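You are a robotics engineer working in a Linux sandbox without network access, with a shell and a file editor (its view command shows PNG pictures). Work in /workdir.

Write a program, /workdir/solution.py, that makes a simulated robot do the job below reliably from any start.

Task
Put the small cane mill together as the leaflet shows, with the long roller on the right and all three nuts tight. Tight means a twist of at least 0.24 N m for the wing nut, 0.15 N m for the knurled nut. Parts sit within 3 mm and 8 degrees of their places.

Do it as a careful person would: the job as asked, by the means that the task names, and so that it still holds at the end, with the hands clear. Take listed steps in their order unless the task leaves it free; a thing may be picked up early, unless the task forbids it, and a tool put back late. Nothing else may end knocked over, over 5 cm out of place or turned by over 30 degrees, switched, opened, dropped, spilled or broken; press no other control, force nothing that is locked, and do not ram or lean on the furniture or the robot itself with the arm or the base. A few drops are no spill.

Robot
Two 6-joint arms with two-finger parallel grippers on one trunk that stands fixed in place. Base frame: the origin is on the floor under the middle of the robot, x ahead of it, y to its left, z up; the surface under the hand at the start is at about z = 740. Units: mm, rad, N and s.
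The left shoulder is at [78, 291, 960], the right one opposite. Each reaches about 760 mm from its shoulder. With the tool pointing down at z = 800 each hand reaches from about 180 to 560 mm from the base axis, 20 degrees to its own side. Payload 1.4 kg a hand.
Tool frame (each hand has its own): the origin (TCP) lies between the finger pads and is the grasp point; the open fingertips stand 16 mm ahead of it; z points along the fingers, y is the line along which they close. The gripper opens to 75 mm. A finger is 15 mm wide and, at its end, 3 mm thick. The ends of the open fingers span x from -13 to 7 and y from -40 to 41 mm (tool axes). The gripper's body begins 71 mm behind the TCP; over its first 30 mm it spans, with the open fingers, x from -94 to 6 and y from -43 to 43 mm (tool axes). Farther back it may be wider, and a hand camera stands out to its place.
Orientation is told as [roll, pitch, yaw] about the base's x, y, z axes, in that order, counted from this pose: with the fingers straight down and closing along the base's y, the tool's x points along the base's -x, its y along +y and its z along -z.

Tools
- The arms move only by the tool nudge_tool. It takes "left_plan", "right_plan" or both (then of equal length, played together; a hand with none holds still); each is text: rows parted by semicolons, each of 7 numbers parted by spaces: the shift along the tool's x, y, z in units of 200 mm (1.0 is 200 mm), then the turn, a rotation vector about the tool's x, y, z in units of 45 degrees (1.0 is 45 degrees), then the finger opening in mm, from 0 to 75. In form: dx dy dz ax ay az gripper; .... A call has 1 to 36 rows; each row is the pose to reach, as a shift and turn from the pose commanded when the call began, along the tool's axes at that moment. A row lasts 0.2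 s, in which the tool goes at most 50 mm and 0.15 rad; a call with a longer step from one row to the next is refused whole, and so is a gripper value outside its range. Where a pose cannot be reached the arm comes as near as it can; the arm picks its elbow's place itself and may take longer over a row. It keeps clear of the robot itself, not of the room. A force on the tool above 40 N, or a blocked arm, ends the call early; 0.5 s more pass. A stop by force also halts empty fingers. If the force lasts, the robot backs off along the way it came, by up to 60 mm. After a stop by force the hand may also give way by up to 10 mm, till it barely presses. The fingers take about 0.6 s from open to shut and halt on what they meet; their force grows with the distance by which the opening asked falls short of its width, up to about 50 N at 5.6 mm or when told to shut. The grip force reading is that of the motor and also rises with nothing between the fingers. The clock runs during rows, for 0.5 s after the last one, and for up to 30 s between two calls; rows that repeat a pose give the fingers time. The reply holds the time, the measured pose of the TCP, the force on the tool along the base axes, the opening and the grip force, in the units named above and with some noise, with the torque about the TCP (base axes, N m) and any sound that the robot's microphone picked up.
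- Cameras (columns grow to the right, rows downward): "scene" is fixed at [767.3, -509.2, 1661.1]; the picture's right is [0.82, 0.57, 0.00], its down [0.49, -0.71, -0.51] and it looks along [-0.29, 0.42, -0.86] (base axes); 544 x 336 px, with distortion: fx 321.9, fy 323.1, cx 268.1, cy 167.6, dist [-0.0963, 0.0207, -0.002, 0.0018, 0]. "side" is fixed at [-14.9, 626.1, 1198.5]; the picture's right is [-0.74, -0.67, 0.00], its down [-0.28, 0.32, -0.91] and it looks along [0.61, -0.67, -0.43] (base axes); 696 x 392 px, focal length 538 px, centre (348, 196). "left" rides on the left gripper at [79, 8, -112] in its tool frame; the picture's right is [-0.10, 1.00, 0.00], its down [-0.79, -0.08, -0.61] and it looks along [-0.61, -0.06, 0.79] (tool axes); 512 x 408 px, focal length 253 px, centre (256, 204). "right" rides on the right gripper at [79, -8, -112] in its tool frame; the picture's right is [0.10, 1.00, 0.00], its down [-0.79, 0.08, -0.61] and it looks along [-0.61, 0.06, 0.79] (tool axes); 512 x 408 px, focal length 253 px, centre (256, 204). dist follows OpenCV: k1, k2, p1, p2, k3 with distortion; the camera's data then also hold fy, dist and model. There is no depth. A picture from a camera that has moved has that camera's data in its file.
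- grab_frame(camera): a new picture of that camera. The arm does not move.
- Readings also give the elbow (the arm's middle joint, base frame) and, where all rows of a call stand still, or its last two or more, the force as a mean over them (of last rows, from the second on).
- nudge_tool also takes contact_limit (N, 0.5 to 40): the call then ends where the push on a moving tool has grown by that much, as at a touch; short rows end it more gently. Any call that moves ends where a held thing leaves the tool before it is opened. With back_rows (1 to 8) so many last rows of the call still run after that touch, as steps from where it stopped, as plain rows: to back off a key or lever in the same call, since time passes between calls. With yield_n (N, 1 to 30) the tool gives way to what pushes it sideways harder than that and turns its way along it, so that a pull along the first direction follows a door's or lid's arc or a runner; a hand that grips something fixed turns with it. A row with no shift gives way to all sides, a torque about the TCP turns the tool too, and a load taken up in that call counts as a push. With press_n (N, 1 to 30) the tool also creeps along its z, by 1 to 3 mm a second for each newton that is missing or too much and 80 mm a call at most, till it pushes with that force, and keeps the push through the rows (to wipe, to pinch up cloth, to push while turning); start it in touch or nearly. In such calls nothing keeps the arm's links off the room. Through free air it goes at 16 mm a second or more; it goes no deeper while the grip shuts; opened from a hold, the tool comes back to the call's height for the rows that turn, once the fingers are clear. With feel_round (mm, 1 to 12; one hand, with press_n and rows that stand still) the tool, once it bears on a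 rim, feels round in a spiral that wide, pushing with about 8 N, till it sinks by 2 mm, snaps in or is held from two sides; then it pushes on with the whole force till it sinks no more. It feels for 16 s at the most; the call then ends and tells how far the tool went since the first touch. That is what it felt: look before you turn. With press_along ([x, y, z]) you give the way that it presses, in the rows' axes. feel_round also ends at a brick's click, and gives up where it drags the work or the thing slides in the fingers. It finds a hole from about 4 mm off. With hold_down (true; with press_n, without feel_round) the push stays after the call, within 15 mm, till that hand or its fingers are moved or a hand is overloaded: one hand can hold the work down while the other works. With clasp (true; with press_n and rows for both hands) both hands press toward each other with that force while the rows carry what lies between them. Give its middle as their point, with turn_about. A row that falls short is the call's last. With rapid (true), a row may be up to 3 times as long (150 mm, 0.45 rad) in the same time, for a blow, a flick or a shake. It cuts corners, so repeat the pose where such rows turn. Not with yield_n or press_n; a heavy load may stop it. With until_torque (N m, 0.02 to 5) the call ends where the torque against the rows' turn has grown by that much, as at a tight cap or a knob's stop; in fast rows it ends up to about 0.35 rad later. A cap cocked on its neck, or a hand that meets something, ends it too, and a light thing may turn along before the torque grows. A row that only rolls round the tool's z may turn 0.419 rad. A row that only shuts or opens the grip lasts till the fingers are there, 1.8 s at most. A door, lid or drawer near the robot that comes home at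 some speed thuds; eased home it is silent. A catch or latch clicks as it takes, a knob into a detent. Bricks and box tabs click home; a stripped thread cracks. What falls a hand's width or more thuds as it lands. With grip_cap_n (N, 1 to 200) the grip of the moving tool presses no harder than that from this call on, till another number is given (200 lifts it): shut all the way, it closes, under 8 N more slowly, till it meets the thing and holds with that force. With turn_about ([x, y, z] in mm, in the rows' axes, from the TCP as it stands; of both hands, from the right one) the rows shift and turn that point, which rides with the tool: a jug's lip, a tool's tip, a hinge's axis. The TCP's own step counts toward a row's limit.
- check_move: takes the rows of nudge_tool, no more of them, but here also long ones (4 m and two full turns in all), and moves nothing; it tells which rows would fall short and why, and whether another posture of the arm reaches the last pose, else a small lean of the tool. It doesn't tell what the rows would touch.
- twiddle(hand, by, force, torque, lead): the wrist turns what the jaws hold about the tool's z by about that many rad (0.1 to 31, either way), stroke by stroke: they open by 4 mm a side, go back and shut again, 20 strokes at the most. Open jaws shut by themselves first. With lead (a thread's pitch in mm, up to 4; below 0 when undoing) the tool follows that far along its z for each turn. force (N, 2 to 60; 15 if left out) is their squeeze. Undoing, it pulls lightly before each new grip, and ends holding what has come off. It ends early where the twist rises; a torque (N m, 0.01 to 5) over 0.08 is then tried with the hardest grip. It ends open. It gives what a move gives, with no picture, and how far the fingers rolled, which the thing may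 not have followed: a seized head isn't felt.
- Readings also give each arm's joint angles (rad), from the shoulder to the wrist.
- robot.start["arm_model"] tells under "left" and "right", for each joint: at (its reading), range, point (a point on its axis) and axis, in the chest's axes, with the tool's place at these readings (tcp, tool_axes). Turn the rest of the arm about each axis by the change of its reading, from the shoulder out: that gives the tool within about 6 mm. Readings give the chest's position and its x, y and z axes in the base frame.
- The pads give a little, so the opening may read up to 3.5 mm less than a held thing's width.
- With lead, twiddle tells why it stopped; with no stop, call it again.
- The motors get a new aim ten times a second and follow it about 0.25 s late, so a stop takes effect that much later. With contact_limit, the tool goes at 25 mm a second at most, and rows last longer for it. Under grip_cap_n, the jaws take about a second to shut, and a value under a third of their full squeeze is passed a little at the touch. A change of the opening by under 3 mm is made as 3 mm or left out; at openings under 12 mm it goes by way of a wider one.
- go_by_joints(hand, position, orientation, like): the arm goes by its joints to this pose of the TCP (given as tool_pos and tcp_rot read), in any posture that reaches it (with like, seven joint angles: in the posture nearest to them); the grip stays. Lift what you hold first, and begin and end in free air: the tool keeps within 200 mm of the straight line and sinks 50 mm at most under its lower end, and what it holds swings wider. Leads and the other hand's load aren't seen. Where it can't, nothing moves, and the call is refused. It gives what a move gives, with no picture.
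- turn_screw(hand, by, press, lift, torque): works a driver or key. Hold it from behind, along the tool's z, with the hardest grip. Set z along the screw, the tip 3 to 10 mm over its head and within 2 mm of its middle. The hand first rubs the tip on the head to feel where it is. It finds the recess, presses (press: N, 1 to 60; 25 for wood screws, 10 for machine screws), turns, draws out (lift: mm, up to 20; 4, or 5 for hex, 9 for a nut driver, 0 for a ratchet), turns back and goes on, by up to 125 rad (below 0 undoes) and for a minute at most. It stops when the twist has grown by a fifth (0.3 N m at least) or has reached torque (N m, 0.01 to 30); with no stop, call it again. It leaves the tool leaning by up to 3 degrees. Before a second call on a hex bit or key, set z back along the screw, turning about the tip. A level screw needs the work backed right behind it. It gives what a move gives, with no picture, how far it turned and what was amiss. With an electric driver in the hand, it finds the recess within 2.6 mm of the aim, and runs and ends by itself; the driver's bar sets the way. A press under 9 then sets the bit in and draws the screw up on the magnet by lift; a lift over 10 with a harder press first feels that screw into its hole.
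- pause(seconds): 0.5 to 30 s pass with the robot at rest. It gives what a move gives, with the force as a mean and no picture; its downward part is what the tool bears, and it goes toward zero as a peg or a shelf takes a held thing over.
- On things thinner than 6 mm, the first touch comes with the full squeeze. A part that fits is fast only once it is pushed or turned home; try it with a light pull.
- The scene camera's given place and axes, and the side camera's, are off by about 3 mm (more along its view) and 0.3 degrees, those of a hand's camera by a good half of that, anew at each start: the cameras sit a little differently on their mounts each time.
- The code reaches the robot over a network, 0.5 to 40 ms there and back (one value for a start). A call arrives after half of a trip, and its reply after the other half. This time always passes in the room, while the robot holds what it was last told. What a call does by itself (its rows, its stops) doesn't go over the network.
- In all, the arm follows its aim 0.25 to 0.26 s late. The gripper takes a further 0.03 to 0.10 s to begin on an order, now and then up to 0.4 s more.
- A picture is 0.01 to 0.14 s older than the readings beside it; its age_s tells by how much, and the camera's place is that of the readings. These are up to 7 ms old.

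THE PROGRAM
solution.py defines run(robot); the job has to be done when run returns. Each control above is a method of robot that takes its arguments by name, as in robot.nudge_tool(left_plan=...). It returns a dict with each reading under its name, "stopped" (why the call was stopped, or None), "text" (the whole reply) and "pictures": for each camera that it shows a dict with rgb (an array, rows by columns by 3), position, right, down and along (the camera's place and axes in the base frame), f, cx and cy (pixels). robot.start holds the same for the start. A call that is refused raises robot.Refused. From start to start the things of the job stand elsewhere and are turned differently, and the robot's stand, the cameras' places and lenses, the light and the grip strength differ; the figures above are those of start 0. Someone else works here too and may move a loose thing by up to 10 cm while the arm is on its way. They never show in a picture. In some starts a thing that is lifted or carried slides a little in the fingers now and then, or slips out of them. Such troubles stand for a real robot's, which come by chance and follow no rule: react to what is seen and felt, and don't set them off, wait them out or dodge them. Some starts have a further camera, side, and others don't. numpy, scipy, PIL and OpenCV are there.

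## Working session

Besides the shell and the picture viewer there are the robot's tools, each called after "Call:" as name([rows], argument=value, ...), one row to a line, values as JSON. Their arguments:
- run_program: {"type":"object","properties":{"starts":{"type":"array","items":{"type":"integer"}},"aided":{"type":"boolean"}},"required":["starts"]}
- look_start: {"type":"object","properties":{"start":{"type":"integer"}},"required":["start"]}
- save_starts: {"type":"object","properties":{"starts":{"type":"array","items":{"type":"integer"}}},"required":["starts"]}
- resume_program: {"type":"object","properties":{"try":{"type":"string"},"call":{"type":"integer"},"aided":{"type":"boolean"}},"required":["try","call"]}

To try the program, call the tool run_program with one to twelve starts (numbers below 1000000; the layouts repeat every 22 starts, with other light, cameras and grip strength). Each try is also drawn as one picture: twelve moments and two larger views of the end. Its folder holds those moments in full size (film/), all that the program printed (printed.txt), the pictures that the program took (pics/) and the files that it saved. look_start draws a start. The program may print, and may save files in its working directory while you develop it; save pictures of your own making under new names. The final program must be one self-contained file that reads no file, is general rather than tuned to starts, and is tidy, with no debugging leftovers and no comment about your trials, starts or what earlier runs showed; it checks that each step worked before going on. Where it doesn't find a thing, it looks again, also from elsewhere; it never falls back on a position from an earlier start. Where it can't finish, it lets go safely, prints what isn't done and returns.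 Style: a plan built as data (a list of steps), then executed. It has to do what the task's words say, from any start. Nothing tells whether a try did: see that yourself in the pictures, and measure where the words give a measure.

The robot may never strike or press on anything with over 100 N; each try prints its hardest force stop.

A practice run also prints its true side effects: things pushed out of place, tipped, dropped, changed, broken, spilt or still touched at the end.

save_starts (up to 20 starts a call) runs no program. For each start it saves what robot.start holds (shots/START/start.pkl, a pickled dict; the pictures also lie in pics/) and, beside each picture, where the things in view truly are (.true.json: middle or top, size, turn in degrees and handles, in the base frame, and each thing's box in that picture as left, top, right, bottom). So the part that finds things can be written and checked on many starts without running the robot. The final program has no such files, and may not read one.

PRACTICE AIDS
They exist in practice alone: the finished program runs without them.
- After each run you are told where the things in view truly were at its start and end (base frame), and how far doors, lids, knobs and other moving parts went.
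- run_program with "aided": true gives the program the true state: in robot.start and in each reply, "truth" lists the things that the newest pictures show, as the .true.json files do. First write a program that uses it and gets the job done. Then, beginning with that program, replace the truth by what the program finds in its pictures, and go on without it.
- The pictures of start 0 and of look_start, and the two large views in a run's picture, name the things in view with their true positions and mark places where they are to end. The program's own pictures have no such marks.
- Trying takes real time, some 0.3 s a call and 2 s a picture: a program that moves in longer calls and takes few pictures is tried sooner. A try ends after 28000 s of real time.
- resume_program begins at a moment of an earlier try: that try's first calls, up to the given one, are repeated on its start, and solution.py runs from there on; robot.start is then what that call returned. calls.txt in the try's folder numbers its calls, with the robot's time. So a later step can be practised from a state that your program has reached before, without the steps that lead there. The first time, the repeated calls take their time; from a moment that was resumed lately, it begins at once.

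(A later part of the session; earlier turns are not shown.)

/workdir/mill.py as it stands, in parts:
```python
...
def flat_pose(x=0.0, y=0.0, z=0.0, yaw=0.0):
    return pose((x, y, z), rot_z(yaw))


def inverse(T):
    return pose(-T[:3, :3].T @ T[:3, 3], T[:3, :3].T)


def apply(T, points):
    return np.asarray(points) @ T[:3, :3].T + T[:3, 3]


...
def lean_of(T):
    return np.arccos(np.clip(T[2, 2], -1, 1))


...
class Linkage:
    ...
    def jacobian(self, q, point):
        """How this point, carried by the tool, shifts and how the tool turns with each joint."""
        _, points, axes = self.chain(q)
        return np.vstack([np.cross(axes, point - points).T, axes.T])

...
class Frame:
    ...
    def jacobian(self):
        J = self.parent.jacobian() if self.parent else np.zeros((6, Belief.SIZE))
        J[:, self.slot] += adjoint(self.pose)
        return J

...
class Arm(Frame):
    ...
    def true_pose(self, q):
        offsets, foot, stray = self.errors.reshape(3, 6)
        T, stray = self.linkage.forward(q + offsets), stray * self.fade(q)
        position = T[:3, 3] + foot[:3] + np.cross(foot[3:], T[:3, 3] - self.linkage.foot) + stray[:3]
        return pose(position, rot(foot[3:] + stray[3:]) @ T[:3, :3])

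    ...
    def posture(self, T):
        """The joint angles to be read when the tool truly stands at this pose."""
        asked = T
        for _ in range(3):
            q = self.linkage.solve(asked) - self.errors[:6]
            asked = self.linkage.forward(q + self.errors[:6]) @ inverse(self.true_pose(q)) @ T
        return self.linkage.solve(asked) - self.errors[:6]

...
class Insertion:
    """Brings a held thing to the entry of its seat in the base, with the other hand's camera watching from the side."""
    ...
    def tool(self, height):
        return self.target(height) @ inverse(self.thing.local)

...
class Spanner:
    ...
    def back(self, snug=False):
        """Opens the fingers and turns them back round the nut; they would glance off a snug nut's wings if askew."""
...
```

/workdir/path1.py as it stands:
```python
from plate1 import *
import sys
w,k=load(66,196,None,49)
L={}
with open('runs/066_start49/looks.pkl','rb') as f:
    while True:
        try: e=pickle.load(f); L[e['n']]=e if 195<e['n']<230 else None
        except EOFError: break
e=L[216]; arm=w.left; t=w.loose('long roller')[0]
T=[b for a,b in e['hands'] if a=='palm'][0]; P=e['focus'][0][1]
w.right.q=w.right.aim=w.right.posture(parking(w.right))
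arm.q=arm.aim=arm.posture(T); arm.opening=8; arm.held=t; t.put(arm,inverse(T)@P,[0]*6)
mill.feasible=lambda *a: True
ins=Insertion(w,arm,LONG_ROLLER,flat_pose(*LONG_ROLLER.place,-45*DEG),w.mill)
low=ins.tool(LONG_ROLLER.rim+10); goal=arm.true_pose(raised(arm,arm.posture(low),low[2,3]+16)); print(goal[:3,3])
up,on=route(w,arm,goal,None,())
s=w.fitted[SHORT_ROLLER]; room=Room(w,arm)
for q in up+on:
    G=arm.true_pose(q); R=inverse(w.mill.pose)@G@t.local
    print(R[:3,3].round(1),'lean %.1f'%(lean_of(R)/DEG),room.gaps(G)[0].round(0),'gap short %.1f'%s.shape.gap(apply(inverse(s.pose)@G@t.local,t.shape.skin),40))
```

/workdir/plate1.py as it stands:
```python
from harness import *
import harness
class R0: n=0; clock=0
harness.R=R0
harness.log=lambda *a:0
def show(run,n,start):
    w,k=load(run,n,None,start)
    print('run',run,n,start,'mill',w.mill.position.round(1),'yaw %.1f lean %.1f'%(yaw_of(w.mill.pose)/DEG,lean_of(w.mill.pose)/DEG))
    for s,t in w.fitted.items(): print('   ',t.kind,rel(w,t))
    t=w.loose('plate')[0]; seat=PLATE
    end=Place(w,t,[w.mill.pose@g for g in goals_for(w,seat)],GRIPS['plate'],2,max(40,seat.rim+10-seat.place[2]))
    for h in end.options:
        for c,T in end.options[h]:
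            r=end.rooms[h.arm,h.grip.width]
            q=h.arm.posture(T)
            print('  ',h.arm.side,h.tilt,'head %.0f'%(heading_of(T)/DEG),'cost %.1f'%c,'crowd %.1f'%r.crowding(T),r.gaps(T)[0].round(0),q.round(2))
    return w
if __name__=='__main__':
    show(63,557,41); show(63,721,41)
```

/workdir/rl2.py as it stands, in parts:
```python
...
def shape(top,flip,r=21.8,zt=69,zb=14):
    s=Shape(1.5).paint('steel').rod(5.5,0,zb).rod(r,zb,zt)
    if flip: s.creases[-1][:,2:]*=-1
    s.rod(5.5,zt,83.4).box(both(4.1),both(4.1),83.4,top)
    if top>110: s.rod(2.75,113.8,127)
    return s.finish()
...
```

```bash
cd /workdir && cat >> path1.py <<'EOF'
print('run-up')
for a,head in((w.left,None),):
  for yaw in(-45,45,-135):
    ins=Insertion(w,arm,LONG_ROLLER,flat_pose(*LONG_ROLLER.place,yaw*DEG),w.mill)
    goal=ins.tool(65); q=arm.posture(goal); back=arm.RUN_UP.copy(); J=arm.linkage.jacobian(q,goal[:3,3])[:2]; back[4]*=-np.sign(J[:,4]@J[:,0])
    for sh in(1,.5,0):
        G=arm.true_pose(q+sh*back); R=inverse(w.mill.pose)@G@t.local
        print(yaw,sh,R[:3,3].round(1),'lean %.1f'%(lean_of(R)/DEG),'gap short %.1f'%s.shape.gap(apply(inverse(s.pose)@G@t.local,t.shape.skin),40))
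EOF
python3 path1.py | sed -n '/run-up/,$p'; grep -h "TAKE long" runs/0[56]*/log.txt | cut -d' ' -f6- | cut -c1-100 | sed 's/at \[[^]]*\]//' | sort | uniq | head -30
```

```text
run-up
-45 1 [ -3.8 -25.   89.3] lean 0.5 gap short 5.7
-45 0.5 [ -1.8 -24.6  77.2] lean 0.2 gap short 5.2
-45 0 [ -0. -24.  65.] lean 0.0 gap short 4.6
45 1 [-49.7  37.1  70.4] lean 3.2 gap short 9.2
45 0.5 [-50.7  36.2  55.5] lean 1.6 gap short 9.5
45 0 [-51.9  35.5  40.7] lean 0.0 gap short 9.9
-135 1 [-99.4  39.4  56. ] lean 2.9 gap short 40.0
-135 0.5 [-95.5  34.6  45.1] lean 1.4 gap short 40.0
-135 0 [-91.6  30.   34.3] lean 0.0 gap short 40.0
left cost 0.3  head 14 tilt 16 goal [319.  84. 762.] lean 88>90 tilt 25 width 55.
left cost 1.0  head -22 tilt 45 goal [525. -69. 788.]
left cost 1.0  head 3 tilt 45 goal [523. -72. 787.]
left cost 1.0  head 3 tilt 45 goal [524. -72. 787.] lean 0>0 tilt 45 width 8.2
left cost 1.1  head -17 tilt 45 goal [538. -72. 787.]
left cost 1.2  head -16 tilt 45 goal [531. -76. 787.] lean 0>0 tilt 45 width 8.2
left cost 1.2  head 7 tilt 45 goal [539. -76. 787.]
left cost 1.3  head 8 tilt 45 goal [537. -80. 787.] lean 0>0 tilt 45 width 8.2
left cost 1.4  head 10 tilt 45 goal [533. -77. 787.]
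left cost 1.6  head 14 tilt 45 goal [524. -71. 787.] lean 0>0 tilt 45 width 8.2
left cost 1.7  head 12 tilt 50 goal [538. -79. 787.] lean 1>0 tilt 50 width 8.2
left cost 1.7  head 6 tilt 50 goal [535. -75. 787.]
left cost 1.8  head -1 tilt 50 goal [535. -83. 787.]
left cost 1.8  head 12 tilt 50 goal [530. -71. 787.] lean 1>0 tilt 50 width 8.2
left cost 1.8  head 19 tilt 50 goal [532. -71. 787.] lean 0>0 tilt 50 width 8.2
left cost 1.8  head 21 tilt 50 goal [538. -73. 788.]
left cost 1.8  head 4 tilt 50 goal [536. -75. 787.] lean 0>0 tilt 50 width 8.2
left cost 12.6  head -57 tilt 50 goal [529. -78. 787.]
left cost 2.7  head -5 tilt 60 goal [ 532. -175.  787.]
left cost 4.1  head -61 tilt 60 goal [529. -77. 787.] lean 0>0 tilt 60 width 8.2
left cost 4.2  head 2 tilt 45 goal [538. -78. 787.] lean 1>0 tilt 45 width 8.2
left cost 4.4  head 2 tilt 50 goal [536. -75. 787.] lean 0>0 tilt 50 width 8.2
left cost 6.6  head 59 tilt -27 goal [634. 126. 747.] lean 92>0 tilt 65 width 43.
```

```bash
cd /workdir && wc -l src/*.py && cat src/90_nuts.py
```

```text
    32 src/00_head.py
   154 src/10_geometry.py
   306 src/20_shapes.py
   207 src/30_sight.py
    99 src/40_belief.py
   248 src/50_arm.py
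   307 src/60_world.py
   213 src/70_routes.py
   179 src/75_grips.py
   172 src/80_handling.py
   258 src/85_fitting.py
   166 src/90_nuts.py
   119 src/95_plan.py
  2460 total
# -------------------------------------------------------------------------------------- nuts

PITCH = 1.25
FREE, SNUG = 0.3, 0.42
CRANK_PLAY = [0.5, 0.5, 0.5, 0.02, 0.06, 0.12]


class Spanner:
    """Turns a nut with the fingers, stroke by stroke."""

    def __init__(self, world, seat):
        self.world, self.seat, self.nut, self.gape = world, seat, world.fitted[seat], NUT_GAPE[seat.kind]
        arms = [arm for arm in world.arms if arm is not world.steadying]
        self.arm, self.first, self.last, self.tilt = plan_sweep(world, seat, arms)
        self.start, self.firm = self.first, True

    def hold(self, heading, rise=0):
        return shifted(nut_hold(self.world, self.seat, heading, self.tilt), rise * UP)

    def look(self):
        self.world.belief.loosen(self.nut.slot, [0.1, 0.1, 0.6, 0.003, 0.003, 0])
        confirm(self.world, self.arm, self.nut, False)

    def come(self):
        """Brings the open fingers over the nut."""
        park(self.world, self.arm.partner)
        travel(self.world, self.arm, self.hold(self.first, 42), self.gape)
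        self.look()
        self.choose_start(True)
        self.arm.glide(self.hold(self.start, 18))

    def choose_start(self, square):
        """Where asked to, the fingers meet a wing nut squarely: at its hub or, less firmly, at the tips of its wings."""
        self.start, self.firm = self.first, True
        if square and self.nut.kind == 'wing nut':
            hub = self.first + 8 * DEG - (self.first + 14 * DEG - yaw_of(self.nut.pose)) % np.pi
            self.firm = hub > self.last + 25 * DEG
            self.start = min(self.first, hub if self.firm else hub + 102 * DEG)

    def back(self, snug=False):
        """Opens the fingers and turns them back round the nut; they would glance off a snug nut's wings if askew."""
        arm, heading = self.arm, heading_of(self.arm.pose)
        arm.release(self.gape)
        if snug:
            self.look()
        self.choose_start(snug)
        headings = np.linspace(heading, self.start, int(abs(self.start - heading) / 0.13) + 2)
        arm.follow([arm.posture(self.hold(each, 8)) for each in headings])

    def take(self, look):
        """Shuts the fingers on the nut, at the beginning of a stroke."""
        for tolerance in (3, 3, 3.5, 4, 4, 4.5, 5):
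            self.arm.ease(self.hold(self.start))
            if look:
                self.look()
            if np.linalg.norm(self.arm.position - self.hold(self.start)[:3, 3]) < tolerance:
                self.arm.send([self.arm.aim] * 2, 0)
                if self.arm.opening > 10:
                    return
                self.arm.set_grip(self.gape)
                look = True
        raise Trouble(f'the fingers miss the {self.nut.kind}')

    def turn(self, start, angles, **options):
        """Turns the nut from one angle to another, counted from this pose of the tool; tells whether it was stopped."""
        if self.world.steadying and self.world.steadying.opening < KNOB_GRIPS[0].width - 5:
            raise Trouble('the crank has slipped out of the fingers')
        before, centre = heading_of(self.arm.pose), apply(self.world.mill.pose, self.seat.place)
        steps = np.linspace(*angles, int(abs(angles[1] - angles[0]) / 0.13) + 2)
        stop = self.arm.drag([swung(start, centre, angle) for angle in steps], 2.5, **options)
        turned = wrap(heading_of(self.arm.pose) - before)
        self.nut.local = self.nut.local @ flat_pose(z=PITCH * turned / (2 * np.pi), yaw=turned)
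        return bool(stop)

    def runs_free(self):
        """One quick stroke; tells whether the nut still turned easily."""
        start = self.arm.pose
        return not self.turn(start, (0, self.last - heading_of(start)), until_torque=0.3) and self.arm.moment[2] < SNUG

    def draw_up(self, torque):
        """Turns on in small steps until the torque is reached or the stroke is over; returns the last torque felt.

        If the fingers begin to slide off, the nut counts as snug and no more.
        """
        start, width, felt = self.arm.pose, self.arm.opening, SNUG
        angles = np.arange(0, self.last - heading_of(start), -7 * DEG)
        for step in itertools.takewhile(lambda _: felt < torque, zip(angles, angles[1:])):
            if self.turn(start, step) or self.arm.opening < max(10, width - 1.5):
                return SNUG
            felt = self.arm.moment[2]
        return felt

    def leave(self):
        self.look()
        self.arm.lift(30)


def tighten(world, seat, torque):
    """Runs a nut down its thread and draws it up until the wrist reads this torque, and again in a new grip if that is firm."""
    spanner, proofs = Spanner(world, seat), 0
    spanner.come()
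    snug = world.on_mill(spanner.nut)[2, 3] < seat.tight + SEATED
    for stroke in range(int(70 / (spanner.first - spanner.last))):
        spanner.take(stroke % 5 == 0)
        if not snug and spanner.runs_free():
            proofs = 0
        else:
            felt = spanner.draw_up(torque)
            snug, proofs = felt > FREE or not snug, proofs + (felt >= torque)
        spanner.back(snug)
        if proofs > spanner.firm:
            break
    else:
        raise Trouble(f'the {seat.kind} does not get tight')
    spanner.leave()
    if world.on_mill(spanner.nut)[2, 3] > seat.tight + SEATED:
        raise Trouble(f'the {seat.kind} is stuck above its seat')


def hold_crank(world, seat, nut_seat):
    """One hand takes the crank by its knob and holds it level, out of the way of the hand that turns the nut."""
    crank, sweep = world.fitted[seat], plan_sweep(world, nut_seat, world.arms)
    place = place_of(world, crank, KNOB_GRIPS)
    place.options = {hold: options for hold, options in place.options.items() if hold.arm is not sweep.arm}
    for room, share in itertools.product(place.rooms.values(), (0.2, 0.5, 0.8)):
        heading = sweep.first + share * (sweep.last - sweep.first)
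        room.reserve(sweep.arm, NUT_GAPE[nut_seat.kind], nut_hold(world, nut_seat, heading, sweep.tilt))
    carry = plan_hold(place)
    world.belief.loosen(crank.slot, CRANK_PLAY)
    grasp(world, crank, carry)
    world.steadying = carry.arm
    world.admit(crank, world.mill, flat_pose(*seat.place[:2], seat.place[2] + 1, seat.yaw), [1, 1, 1, 0.03, 0.03, 0.03])
    carry.arm.glide(tool_on(crank, carry), 3)


def free_crank(world):
    arm, world.steadying = world.steadying, None
    arm.release(KNOB_GRIPS[0].width + GAPE)
    arm.lift(48)
    park(world, arm)


def clamp_crank(world, seat, nut_seat, torque):
    hold_crank(world, seat, nut_seat)
    tighten(world, nut_seat, torque)
    free_crank(world)


def turn_crank(world, seat, nut_seat, yaw):
    """Turns the crank to this yaw by its nut, clockwise only, so that the nut stays tight."""
    crank, spanner = world.fitted[seat], Spanner(world, nut_seat)
    spanner.come()
    for _ in range(4):
        world.belief.loosen(crank.slot, CRANK_PLAY)
        confirm(world, spanner.arm, crank)
        angle = wrap(yaw - yaw_of(world.on_mill(crank)))
        if angle > -4 * DEG:
            break
        spanner.take(True)
        before = heading_of(spanner.arm.pose)
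        spanner.turn(spanner.arm.pose, (0, max(angle, spanner.last - before)))
        crank.local = crank.local @ flat_pose(yaw=wrap(heading_of(spanner.arm.pose) - before))
        spanner.back()
    spanner.leave()
```

```bash
cd /workdir && cat src/85_fitting.py
```

```text
# ----------------------------------------------------------------------------------- fitting

# Where a part goes, in the mill's axes: its place, the height at which it first meets what takes
# it, the way to put it in, its yaw (None for any), the seat of the roller whose square it sits on,
# and for a nut the height at which it is tight.
Seat = namedtuple('Seat', 'kind place rim way yaw shaft tight', defaults=[None] * 3)
SEATED = 1.6
PUSH = Grip((0, 0, 26), ROUND, 0)


class Insertion:
    """Brings a held thing to the entry of its seat in the base, with the other hand's camera watching from the side."""

    def __init__(self, world, arm, seat, goal, base):
        self.world, self.arm, self.seat, self.goal, self.base = world, arm, seat, goal, base
        self.thing, self.watcher = arm.held, None

    def target(self, height):
        return self.base.pose @ shifted(self.goal, (height - self.goal[2, 3]) * UP)

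    def tool(self, height):
        return self.target(height) @ inverse(self.thing.local)

    def placing(self):
        return inverse(self.base.pose) @ self.thing.pose

    def height(self):
        return self.placing()[2, 3]

    def look(self, settled=True):
        check_held(self.world, self.arm, settled)
        if self.watcher:
            self.world.look(self.watcher, self.thing)

    def approach(self):
        world, arm, rim = self.world, self.arm, self.seat.rim
        low = self.tool(rim + 10)
        travel(world, arm, arm.true_pose(raised(arm, arm.posture(low), low[2, 3] + 16)))
        check_held(world, arm, False)
        arm.ease(self.tool(rim + 10))
        if watch(world, arm.partner, self.target(rim)[:3, 3], rim + 10 - self.goal[2, 3]):
            self.watcher = arm.partner
        self.look()

    def miss(self):
        """By how much the thing would miss its entry if the shoulder alone lowered it."""
        off = self.thing.position - self.target(self.seat.rim)[:3, 3]
        return np.linalg.norm(off - off[2] * self.arm.swoop(self.thing.position)[0])

    def aim(self):
        """Comes down again and again until the arm happens to rest right over the entry."""
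        for tolerance in np.linspace(0.55, 1.3, 12):
            self.arm.ease(shifted(self.tool(self.seat.rim), 4 * self.arm.swoop(self.thing.position)[0]))
            if self.miss() < tolerance + 0.2:
                self.look()
                if self.miss() < tolerance:
                    return

    def wiggle(self):
        """Presses lightly and works the thing to and fro."""
        centre = self.target(self.height())[:3, 3]
        square = self.seat.shaft is not None
        poses = [shifted(swung(self.tool(self.height()), centre, square * 0.16 * np.sin(angle / 3)),
                         2.2 * np.sin(angle / 6) * rot_z(angle)[0]) for angle in np.linspace(0, 6 * np.pi, 31)]
        self.arm.drag(poses, 4)

    def sinks_to(self, height):
        """Goes straight down, with a wiggle where it catches; tells whether it got there."""
        start = self.height()
        self.arm.drag([self.tool(each) for each in np.linspace(start, height - 1.5, int(abs(start - height) / 3) + 3)])
        if self.height() > height + 3:
            self.wiggle()
        return self.height() < height + 3

    def enter(self, depth):
        self.arm.dip(max(2, self.height() - self.seat.rim + depth), self.thing.position)

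    def off_centre(self):
        return np.linalg.norm((self.placing() - self.goal)[:2, 3])

    # The three ways to put a thing in; each tells whether it may now be let go.

    def lower(self):
        """All the way down, for what fits loosely."""
        rim, bottom = self.seat.rim, self.goal[2, 3]
        self.enter(6)
        if not all(map(self.sinks_to, np.linspace(rim, bottom, int((rim - bottom) / 13) + 2)[1:])):
            return False
        for force in (5, 10):
            self.arm.press(force, self.thing.position)
            self.look(False)
            if self.height() < bottom + SEATED and self.off_centre() < 3 and lean_of(self.placing()) < 6 * DEG:
                return True
        return False

    def press(self):
        """With a firm push, for what fits tightly."""
        self.enter(6)
        self.look()
        if self.off_centre() > 1.5:
            return False
        for force in (30, 36):
            self.arm.press(force, self.thing.position)
            self.look(False)
            if self.height() < self.goal[2, 3] + 1:
                break
        return self.height() < self.seat.rim - 4

    def land(self):
        """Upright and softly, with no push, for a roller: it would lever its bush askew or jump out of it."""
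        bottom = self.goal[2, 3]
        self.enter(6)
        if not self.sinks_to(bottom + 6):
            return False
        self.look()
        for depth in (1, 3):
            self.arm.drag([self.tool(each) for each in np.linspace(self.height(), bottom - depth, 8)])
            if self.height() < bottom + 1:
                break
        return self.height() < bottom + 3

    def run(self):
        self.approach()
        for _ in range(4):
            self.aim()
            if self.seat.way(self):
                return
            self.arm.relax()
            self.arm.lift(self.seat.rim + 12 - self.height())
            self.look(False)
        raise Trouble(f'the {self.thing.kind} does not go in')


def goals_for(world, seat):
    """The poses on the mill at which a part would sit right."""
    if seat.yaw is None:
        return [flat_pose(*seat.place, yaw) for yaw in yaws(seat.kind, 15 * DEG)]
    turn = wrap(yaw_of(world.on_mill(world.fitted[seat.shaft])) - seat.yaw, QUARTER) if seat.shaft else 0
    return [flat_pose(*seat.place, seat.yaw + turn)]


def put_in_seat(world, thing, lean):
    T = flat_pose(*thing.seat.place, yaw_of(world.on_mill(thing)))
    world.admit(thing, world.mill, T, [0.6, 0.6, 40 * lean, lean, max(lean, 0.1 * (thing.kind == 'crank')), 0.04])


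def suppose_seated(world, thing):
    """Leaves it to the next review to tell whether the part is in its seat."""
    put_in_seat(world, thing, 0.06)
    thing.misses = world.MISSING


def examine(world, arm, thing):
    """Finds out how a part that this hand has just left sits in its seat."""
    for lean in (0.035, 0.12):
        put_in_seat(world, thing, lean)
        if world.look(arm, thing) > STANCES[thing.kind].share:
            return parked(arm.partner) or world.look(arm.partner, thing)
        arm.lift(15)
    suppose_seated(world, thing)
    raise Trouble(f'the {thing.kind} does not show in its seat')


def revisit(world, thing):
    """Looks at a fitted part from either side; it is lost if it is in plain view and does not show."""
    thing.misses, missed = 0, False
    for arm in world.arms:
        park(world, arm.partner)
        if overlook(world, arm, apply(thing.pose, thing.shape.heart), 0, 110):
            for settled in (True, False):
                share = world.look(arm, thing, settled)
                if share > 0.8 * STANCES[thing.kind].share:
                    return
                missed = missed or share or thing.misses
    if missed:
        print(f'  the {thing.kind} is not in its seat')
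        world.lose(thing)


def covered(world, seat):
    """Tells whether another part lies over this seat."""
    axis = apply(world.mill.pose, [seat.place, seat.place + 500 * UP])
    above = [(thing.shape, apply(inverse(thing.pose), axis)) for other, thing in world.fitted.items() if other.place[2] > seat.place[2]]
    return any(shape.hides(ends[:1], ends[1]) for shape, ends in above)


def review(world, everything=False):
    """Revisits the parts that the last pictures have missed, from the top down; mostly just those that lie open."""
    def doubtful():
        return [thing for seat, thing in world.fitted.items()
                if thing.misses >= world.MISSING and thing not in visited and (everything or not covered(world, seat))]

    visited = []
    while doubtful():
        visited.append(max(doubtful(), key=lambda thing: thing.seat.place[2]))
        revisit(world, visited[-1])
    if visited:
        clear_hands(world)


def fit_part(world, seat):
    if seat not in world.fitted:
        if covered(world, seat):
            raise Trouble(f'another part lies over the seat of the {seat.kind}')
        arm, goal = fetch(world, seat.kind, goals_for(world, seat), max(40, seat.rim + 10 - seat.place[2]))
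        thing = arm.held
        thing.seat = seat
        Insertion(world, arm, seat, goal, world.mill).run()
        for other in world.fitted.values():
            world.belief.loosen(other.slot, [0.2, 0.2, 0.1, 0.004, 0.004, 0.03 * (other.kind != 'plate')])
        let_go(world, arm, world.mill, goal, [0.5] * 3 + [0.02] * 3)
        examine(world, arm, thing)
    highest = seat.rim if seat.way is Insertion.press else seat.place[2] + 4.5
    if not (seat.tight or seat.place[2]) - 4.5 < world.on_mill(world.fitted[seat])[2, 3] < highest:
        suppose_seated(world, world.fitted[seat])
        raise Trouble(f'the {seat.kind} does not sit at its height')


def push_home(world, seat):
    """Pushes a bush down with both fingertips if it stands proud or askew."""
    bush = world.fitted[seat]
    for force in (30, 36):
        T = world.on_mill(bush)
        if T[2, 3] + bush.shape.girth * lean_of(T) < seat.place[2] + 0.8:
            return
        carry = plan_hold(place_of(world, bush, [PUSH]))
        reach(world, bush, carry, GAPE)
        carry.arm.dip(6, apply(carry.arm.pose, NIB))
        carry.arm.press(force, apply(carry.arm.pose, NIB))
        carry.arm.lift(22)
        examine(world, carry.arm, bush)
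    if world.on_mill(bush)[2, 3] > seat.place[2] + 2.5:
        raise Trouble('the bush does not go home')


def straighten(world, seat):
    """Takes a leaning roller by its top and sets it upright, and its bush with it."""
    roller = world.fitted[seat]
    for limit in (1.8, 2.2, 2.6):
        if lean_of(world.on_mill(roller)) < limit * DEG:
            return
        carry = plan_hold(place_of(world, roller, GRIPS[seat.kind]))
        arm = carry.arm
        grasp(world, roller, carry)
        goal = world.mill.pose @ flat_pose(*seat.place, yaw_of(world.on_mill(roller))) @ inverse(roller.pose) @ arm.pose
        aim = goal
        for _ in range(3):
            arm.drag([between(arm.pose, aim, share) for share in np.linspace(0, 1, 5)], 12)
            miss = (goal[:3, 3] - arm.position) * [1, 1, 0]
            if np.linalg.norm(miss) < 1:
                break
            aim = shifted(aim, 0.7 * miss)
        arm.release(carry.grip.width + GAPE)
        arm.lift(clearance(roller, carry.grip.point) + 4)
        watch(world, arm.partner, apply(roller.pose, roller.shape.centre))
        examine(world, arm, roller)
```

```bash
cd /workdir && cat src/95_plan.py && cat src/70_routes.py
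```

```text
# -------------------------------------------------------------------------------------- plan

def take_stock(world):
    for arm in world.arms:
        arm.jump(arm.posture(parking(arm)))
    for views in VIEWS + VIEWS[:1]:
        if world.lost:
            survey(world, views)
    if not world.things:
        raise Trouble('the mill is nowhere to be seen')


def withdraw(world, arm):
    """Takes an empty hand away, or puts back what it holds."""
    if arm.held and arm.opening < arm.width / 2:
        thing, arm.held = arm.held, None
        arm.bear(0)
        if thing.seat and np.linalg.norm(world.on_mill(thing)[:2, 3] - thing.seat.place[:2]) < 4:
            suppose_seated(world, thing)
        else:
            world.lose(thing)
    if arm.held:
        arm.relax()
        if arm.held.position[2] < TABLE + 180:
            arm.lift(45)
        set_down(world, arm, arm.origin)
    elif arm is world.steadying:
        free_crank(world)
    elif not parked(arm):
        arm.release(max(arm.grip, arm.opening + GAPE * (arm.grip == 0)))
    park(world, arm)


def recover(world):
    """After a trouble, frees both hands, the wider open one first; tells whether that worked."""
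    arms = sorted(world.arms, key=lambda arm: -arm.grip)
    return any(all([attempt(world, withdraw, arm) for arm in arms]) for _ in range(3))


STRAINER = Seat('strainer', (-60, 0, 39.6), 48.2, Insertion.lower)
LEFT_BUSH = Seat('bush', (0, 24, 40.6), 51.3, Insertion.press)
RIGHT_BUSH = Seat('bush', (0, -24, 40.6), 51.3, Insertion.press)
SHORT_ROLLER = Seat('short roller', (0, 24, 47), 61, Insertion.land, -30 * DEG)
LONG_ROLLER = Seat('long roller', (0, -24, 47), 61, Insertion.land, 45 * DEG)
PLATE = Seat('plate', (0, 0, 118.2), 174, Insertion.lower, QUARTER)
LEFT_WING_NUT = Seat('wing nut', (0, 85.1, 136), 142.7, Insertion.lower, 5 * DEG, tight=128.7)
RIGHT_WING_NUT = Seat('wing nut', (0, -85.1, 136), 142.7, Insertion.lower, 40 * DEG, tight=128.7)
LEFT_GEAR = Seat('gear', (0, 24, 129.8), 149, Insertion.lower, SHORT_ROLLER.yaw, SHORT_ROLLER)
RIGHT_GEAR = Seat('gear', (0, -24, 129.8), 174, Insertion.lower, LONG_ROLLER.yaw, LONG_ROLLER)
CRANK = Seat('crank', (0, -24, 148.4), 174, Insertion.lower, LONG_ROLLER.yaw, LONG_ROLLER)
KNURLED_NUT = Seat('knurled nut', (0, -24, 168.6), 174, Insertion.lower, tight=162.8)

# The torques are wrist readings, which include about 0.17 N m of the joints' own friction.
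Step = namedtuple('Step', 'name action details', defaults=[()])
PLAN = [
    Step('find the mill and its parts', take_stock),
    Step('put the strainer into the spout', fit_part, [STRAINER]),
    Step('press in the left bush', fit_part, [LEFT_BUSH]),
    Step('see that the left bush is home', push_home, [LEFT_BUSH]),
    Step('press in the right bush', fit_part, [RIGHT_BUSH]),
    Step('see that the right bush is home', push_home, [RIGHT_BUSH]),
    Step('stand the short roller on the left', fit_part, [SHORT_ROLLER]),
    Step('see that the short roller is upright', straighten, [SHORT_ROLLER]),
    Step('stand the long roller on the right', fit_part, [LONG_ROLLER]),
    Step('see that the long roller is upright', straighten, [LONG_ROLLER]),
    Step('lay the bridge plate on', fit_part, [PLATE]),
    Step('put the left wing nut on', fit_part, [LEFT_WING_NUT]),
    Step('tighten the left wing nut', tighten, [LEFT_WING_NUT, 0.7]),
    Step('put the right wing nut on', fit_part, [RIGHT_WING_NUT]),
    Step('tighten the right wing nut', tighten, [RIGHT_WING_NUT, 0.7]),
    Step('put the left gear on', fit_part, [LEFT_GEAR]),
    Step('put the right gear on', fit_part, [RIGHT_GEAR]),
    Step('put the crank on', fit_part, [CRANK]),
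    Step('put the knurled nut on', fit_part, [KNURLED_NUT]),
    Step('hold the crank and tighten the knurled nut', clamp_crank, [CRANK, KNURLED_NUT, 0.58]),
    Step('turn the crank as the leaflet shows it', turn_crank, [CRANK, KNURLED_NUT, 15 * DEG]),
    Step('see that every part is still in its seat', review, [True]),
    Step('take the hands away', clear_hands),
]
ATTEMPTS = 6


def attempt(world, action, *details):
    """Tells whether the action went through."""
    try:
        action(world, *details)
        return True
    except (Trouble, world.robot.Refused, np.linalg.LinAlgError) as trouble:
        print(f'  {trouble}')
        return False


def carry_out(world, number):
    """Tries a step once; returns the number of the step that is due then, which is an earlier one if its part has come off."""
    step = PLAN[number]
    if attempt(world, step.action, *step.details):
        world.tried, number = [], number + 1
    elif not recover(world):
        raise Trouble('the hands do not come free')
    if not attempt(world, review):
        recover(world)
    undone = (k for k, step in enumerate(PLAN[:number]) if step.action is fit_part and step.details[0] not in world.fitted)
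    return next(undone, number)


def run(robot):
    world = World(robot, [step.details[0].kind for step in PLAN if step.action is fit_part])
    number, tries = 0, Counter()
    try:
        while number < len(PLAN):
            tries[number] += 1
            if tries[number] > ATTEMPTS:
                raise Trouble('this step keeps failing')
            print(PLAN[number].name)
            number = carry_out(world, number)
        print('The mill is put together.')
    except Trouble as trouble:
        recover(world)
        print(f'Giving up, as {trouble}. Not done: ' + '; '.join(step.name for step in PLAN[number:]))
# ------------------------------------------------------------------------------------ routes

def grip_pose(point, heading, tilt):
    """The tool's pose with the middle of its fingertips at this point."""
    R = tool_axes(heading, tilt)
    return pose(point - R @ NIB, R)


def bearing(arm, point):
    return np.arctan2(*(point - arm.linkage.foot)[1::-1])


def strain(arm, T):
    """How awkward this tool pose is for the arm; infinite if it is out of reach or meets the robot's body."""
    q = arm.linkage.solve(shifted(T, -arm.errors[6:9])) - arm.errors[:6]
    ends = np.minimum(q - Linkage.LOW, Linkage.HIGH - q)
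    if arm.linkage.room(q) < 0.08 or (apply(T, [(92, 0, -128), (-100, 0, -150)])[:, 0] < [190, 245]).any():
        return np.inf
    return (max(0, 1.15 - q[2]) / 0.25) ** 2 + ((np.maximum(0.25 - ends, 0) / 0.15) ** 2).sum() + 0.3 * (q[4] - QUARTER) ** 2


def hand_parts(arm, opening):
    return [(part.shape, pose((0, side * opening, 0))) for part, side in zip(arm.parts, (-0.5, 0.5, 0, 0))]


class Room:
    """Tells how far a hand, and what it holds, stays from everything else."""

    REACH = 40.0
    LEAST = np.array([[-0.4, -0.4, 5, 5], [-0.3, -0.3, 4, 4]])
    COMFORT = np.array([[12, 12, 28, 28], [0, 0, 14, 14]])

    def __init__(self, world, arm, opening=None, ignore=None, alone=False):
        self.parts = hand_parts(arm, opening or arm.opening)
        if arm.held and arm.held is not ignore:
            self.parts.append((arm.held.shape, arm.held.local))
        others = [] if alone else arm.partner.parts
        self.bodies = [(thing.shape, inverse(thing.pose)) for thing in world.things + others
                       if thing is not arm.held and thing is not ignore]

    def reserve(self, arm, opening, T):
        """Keeps free the place that another hand will take at this pose."""
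        self.bodies += [(shape, inverse(T @ local)) for shape, local in hand_parts(arm, opening)]

    def gap(self, part, P):
        least = self.REACH
        for shape, back in self.bodies:
            if np.linalg.norm(apply(back @ P, part.centre) - shape.centre) < shape.radius + part.radius + least:
                least = min(least, shape.gap(apply(back @ P, part.skin), max(least, 0)))
        return least

    def gaps(self, T):
        """The free space round each of the hand's parts, and half its height, with the tool at this pose."""
        placed = [(part, T @ local) for part, local in self.parts]
        return np.array([[self.gap(part, P) for part, P in placed],
                         [((part.skin @ P[2, :3]).min() + P[2, 3] - TABLE) / 2 for part, P in placed]])

    def crowding(self, T):
        gaps = self.gaps(T)[:, :4]
        return np.inf if (gaps < self.LEAST).any() else ((np.maximum(self.COMFORT - gaps, 0) / 7) ** 2).sum()


def ranked(options, extra):
    """The (cost, choice) pairs, cheapest first, once each choice's extra cost is added; that is worked out only as needed."""
    queue = sorted((cost, index, False, choice) for index, (cost, choice) in enumerate(options))
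    while queue and queue[0][0] < np.inf:
        cost, index, complete, choice = heapq.heappop(queue)
        if complete:
            yield cost, choice
        else:
            heapq.heappush(queue, (cost + extra(choice), index, True, choice))


def cheapest(options, extra):
    return next(ranked(options, extra), (np.inf, None))


def stride(arm, a, b, pace):
    """Postures from a to b, at most about this many millimetres apart and closer at both ends."""
    step = difference(arm.linkage.forward(a), arm.linkage.forward(b))
    count = int(1.5 * max(np.linalg.norm(step[:3]), 250 * np.linalg.norm(step[3:]), 200 * abs(b - a).max()) / pace) + 1
    return [a + (b - a) * (1 - np.cos(angle)) / 2 for angle in np.linspace(0, np.pi, count + 1)[1:]]


def raised(arm, q, level):
    """A posture with the tool lifted to this height, and drawn in as far as that takes."""
    T = arm.true_pose(q)
    if level < T[2, 3] + 5:
        return q
    inward = unit((arm.linkage.foot - T[:3, 3]) * [1, 1, 0])
    postures = [arm.posture(shifted(T, (level - T[2, 3]) * UP + way * inward)) for way in range(0, 150, 10)]
    return Linkage.within(next((each for each in postures if each[2] > min(q[2], 0.75)), postures[-1]), 0.07)


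def backed_off(arm, q):
    """A posture with the tool drawn back along the fingers and out to the arm's own side."""
    T = arm.true_pose(q)
    return Linkage.within(arm.posture(shifted(T, -50 * T[:3, 2] + [0, -50 * arm.linkage.sign, 0])), 0.07)


def feasible(world, arm, postures, afterwards=()):
    """Asks the robot whether the arm can go through these postures, and the other arm then through those."""
    other = arm.partner
    postures = postures[::-1][::1 + len(postures) // 30][::-1]
    plans = arm.plan((q, arm.grip) for q in postures + postures[-1:] * len(afterwards))
    if afterwards:
        plans.update(other.plan((q, other.grip) for q in [other.aim] * len(postures) + afterwards))
    return not any('fall short' in key for key in world.robot.check_move(**plans))


def route(world, arm, goal, opening, afterwards):
    """The lowest way to a true pose that keeps clear of everything: the postures on the way up, and those after."""
    rooms, start, end = (Room(world, arm), Room(world, arm, opening)), arm.q, arm.posture(goal)
    ends = [(T[:3, 3], room.gaps(T)) for room, T in zip(rooms, (arm.pose, goal))]
    home = arm.posture(parking(arm))

    def postures(corners, pace):
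        return [q for a, b in zip(corners, corners[1:]) if a is not b for q in stride(arm, a, b, pace)]

    def squeeze(legs):
        worst = 0
        for room, q in ((room, q) for room, leg in zip(rooms, legs) for q in postures(leg, 22)):
            T = arm.true_pose(q)
            needed = np.min([gaps + 0.25 * np.linalg.norm(T[:3, 3] - at) - 3 for at, gaps in ends], 0)
            worst = max(worst, (np.minimum(needed, 22) - room.gaps(T)).max())
            if worst > 12:
                return np.inf
        return worst

    low, ways = min(at[2] for at, _ in ends), []
    for out, back in ((start, end), (backed_off(arm, start), end), (start, backed_off(arm, end))):
        for level, via in itertools.product(np.arange(low, max(low, 1080) + 1, 25), ([], [home])):
            cost, top = 0.01 * (level - low) + 3 * len(via) + 4 * (out is not start or back is not end), raised(arm, out, level)
            ways.append((cost, ([start, out, top], [top, *via, raised(arm, back, level), back, end])))
    for _, legs in itertools.islice(ranked(ways, squeeze), 8):
        up, onward = (postures(leg, 30) for leg in legs)
        if feasible(world, arm, up + onward, afterwards):
            return up, onward
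    return None


def go_to_any(world, arm, choices, opening=None, afterwards=()):
    """Goes to the first of the (cost, pose) pairs to which there is a way; tells whether there was one."""
    for _, goal in itertools.islice(choices, 8):
        way = route(world, arm, goal, opening, afterwards)
        if way:
            arm.follow(way[0] + way[1], [arm.grip] * len(way[0]) + [opening or arm.grip] * len(way[1]))
            return True
    return False


def travel(world, arm, goal, opening=None):
    if not go_to_any(world, arm, [(0, goal)], opening):
        raise Trouble(f'no free way for the {arm.side} arm')


def parking(arm):
    return pose((300, -380 * arm.linkage.sign, 1020), tool_axes(0, 0))


def parked(arm):
    return np.linalg.norm(arm.position - parking(arm)[:3, 3]) < 40


def park(world, arm):
    if arm is not world.steadying and not arm.held and not parked(arm):
        travel(world, arm, parking(arm), 75)


def clear_hands(world):
    for arm in world.arms:
        park(world, arm)


def overlook(world, arm, point, side=0, height=220):
    """Brings this arm's camera over a point, which then shows clear of the fingers."""
    options, room = [], Room(world, arm, 75)
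    for turn, tilt, extra in itertools.product(range(-60, 61, 20), range(-12, 55, 6), (0, 40, 80)):
        R = tool_axes(bearing(arm, point) + turn * DEG, tilt * DEG)
        sight, eye = R @ [-0.34, 0, 0.94], R @ arm.camera.local[:3, 3]
        T = pose(point + sight * (eye[2] + height + extra) / sight[2] - eye, R)
        options.append((strain(arm, T) + abs(tilt - abs(side) / 2) / 15 + abs(turn - side) / 20 + extra / 40, T))
    return go_to_any(world, arm, ranked(options, lambda T: 0 if room.gaps(T).min() > 22 else np.inf), 75)


def watch(world, arm, point, depth=0):
    """Brings this arm's camera to where it sees the point well, while the other hand may go down by the depth."""
    other = arm.partner
    room, across = Room(world, arm, 75), unit(point - other.camera.position)
    screens = list(room.bodies)
    for rise in (-depth, 35):
        room.reserve(other, other.opening + GAPE, shifted(other.pose, rise * UP))
    ring = point + np.array([(12 * np.cos(a), 12 * np.sin(a), 3) for a in np.arange(8) * np.pi / 4])

    def view(T):
        eye = apply(T, arm.camera.local[:3, 3])
        hidden = sum(shape.hides(apply(back, ring), apply(back, eye), 2) for shape, back in screens) > 0
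        least = min(room.gaps(T).min(), room.REACH)
        wrists = (each.linkage.chain(q)[1][3:5] for each, q in ((arm, arm.posture(T)), (other, other.q)))
        apart = cdist(*wrists).min()
        return np.inf if least < 18 or apart < 150 else 6 * hidden.mean() + (room.REACH - least) / 8 + max(0, 210 - apart) / 20

    options = []
    for turn, tilt, ahead in itertools.product(range(-75, 76, 15), range(0, 61, 12), (80, 110, 140, 180)):
        R = tool_axes(bearing(arm, point) + turn * DEG, tilt * DEG)
        T = pose(point - ahead * R[:, 2], R)
        alike = unit(point - apply(T, arm.camera.local[:3, 3])) @ across
        options.append((strain(arm, T) / 2 + ahead / 50 + 5 * alike ** 2 + abs(tilt - 30) / 30, T))
    closer = np.array([-8, 8 * other.linkage.sign, 0])
    afterwards = [other.posture(shifted(other.pose, closer + rise * UP)) for rise in (0, 30, -depth)]
    return go_to_any(world, arm, ranked(options, view), 75, afterwards)
```

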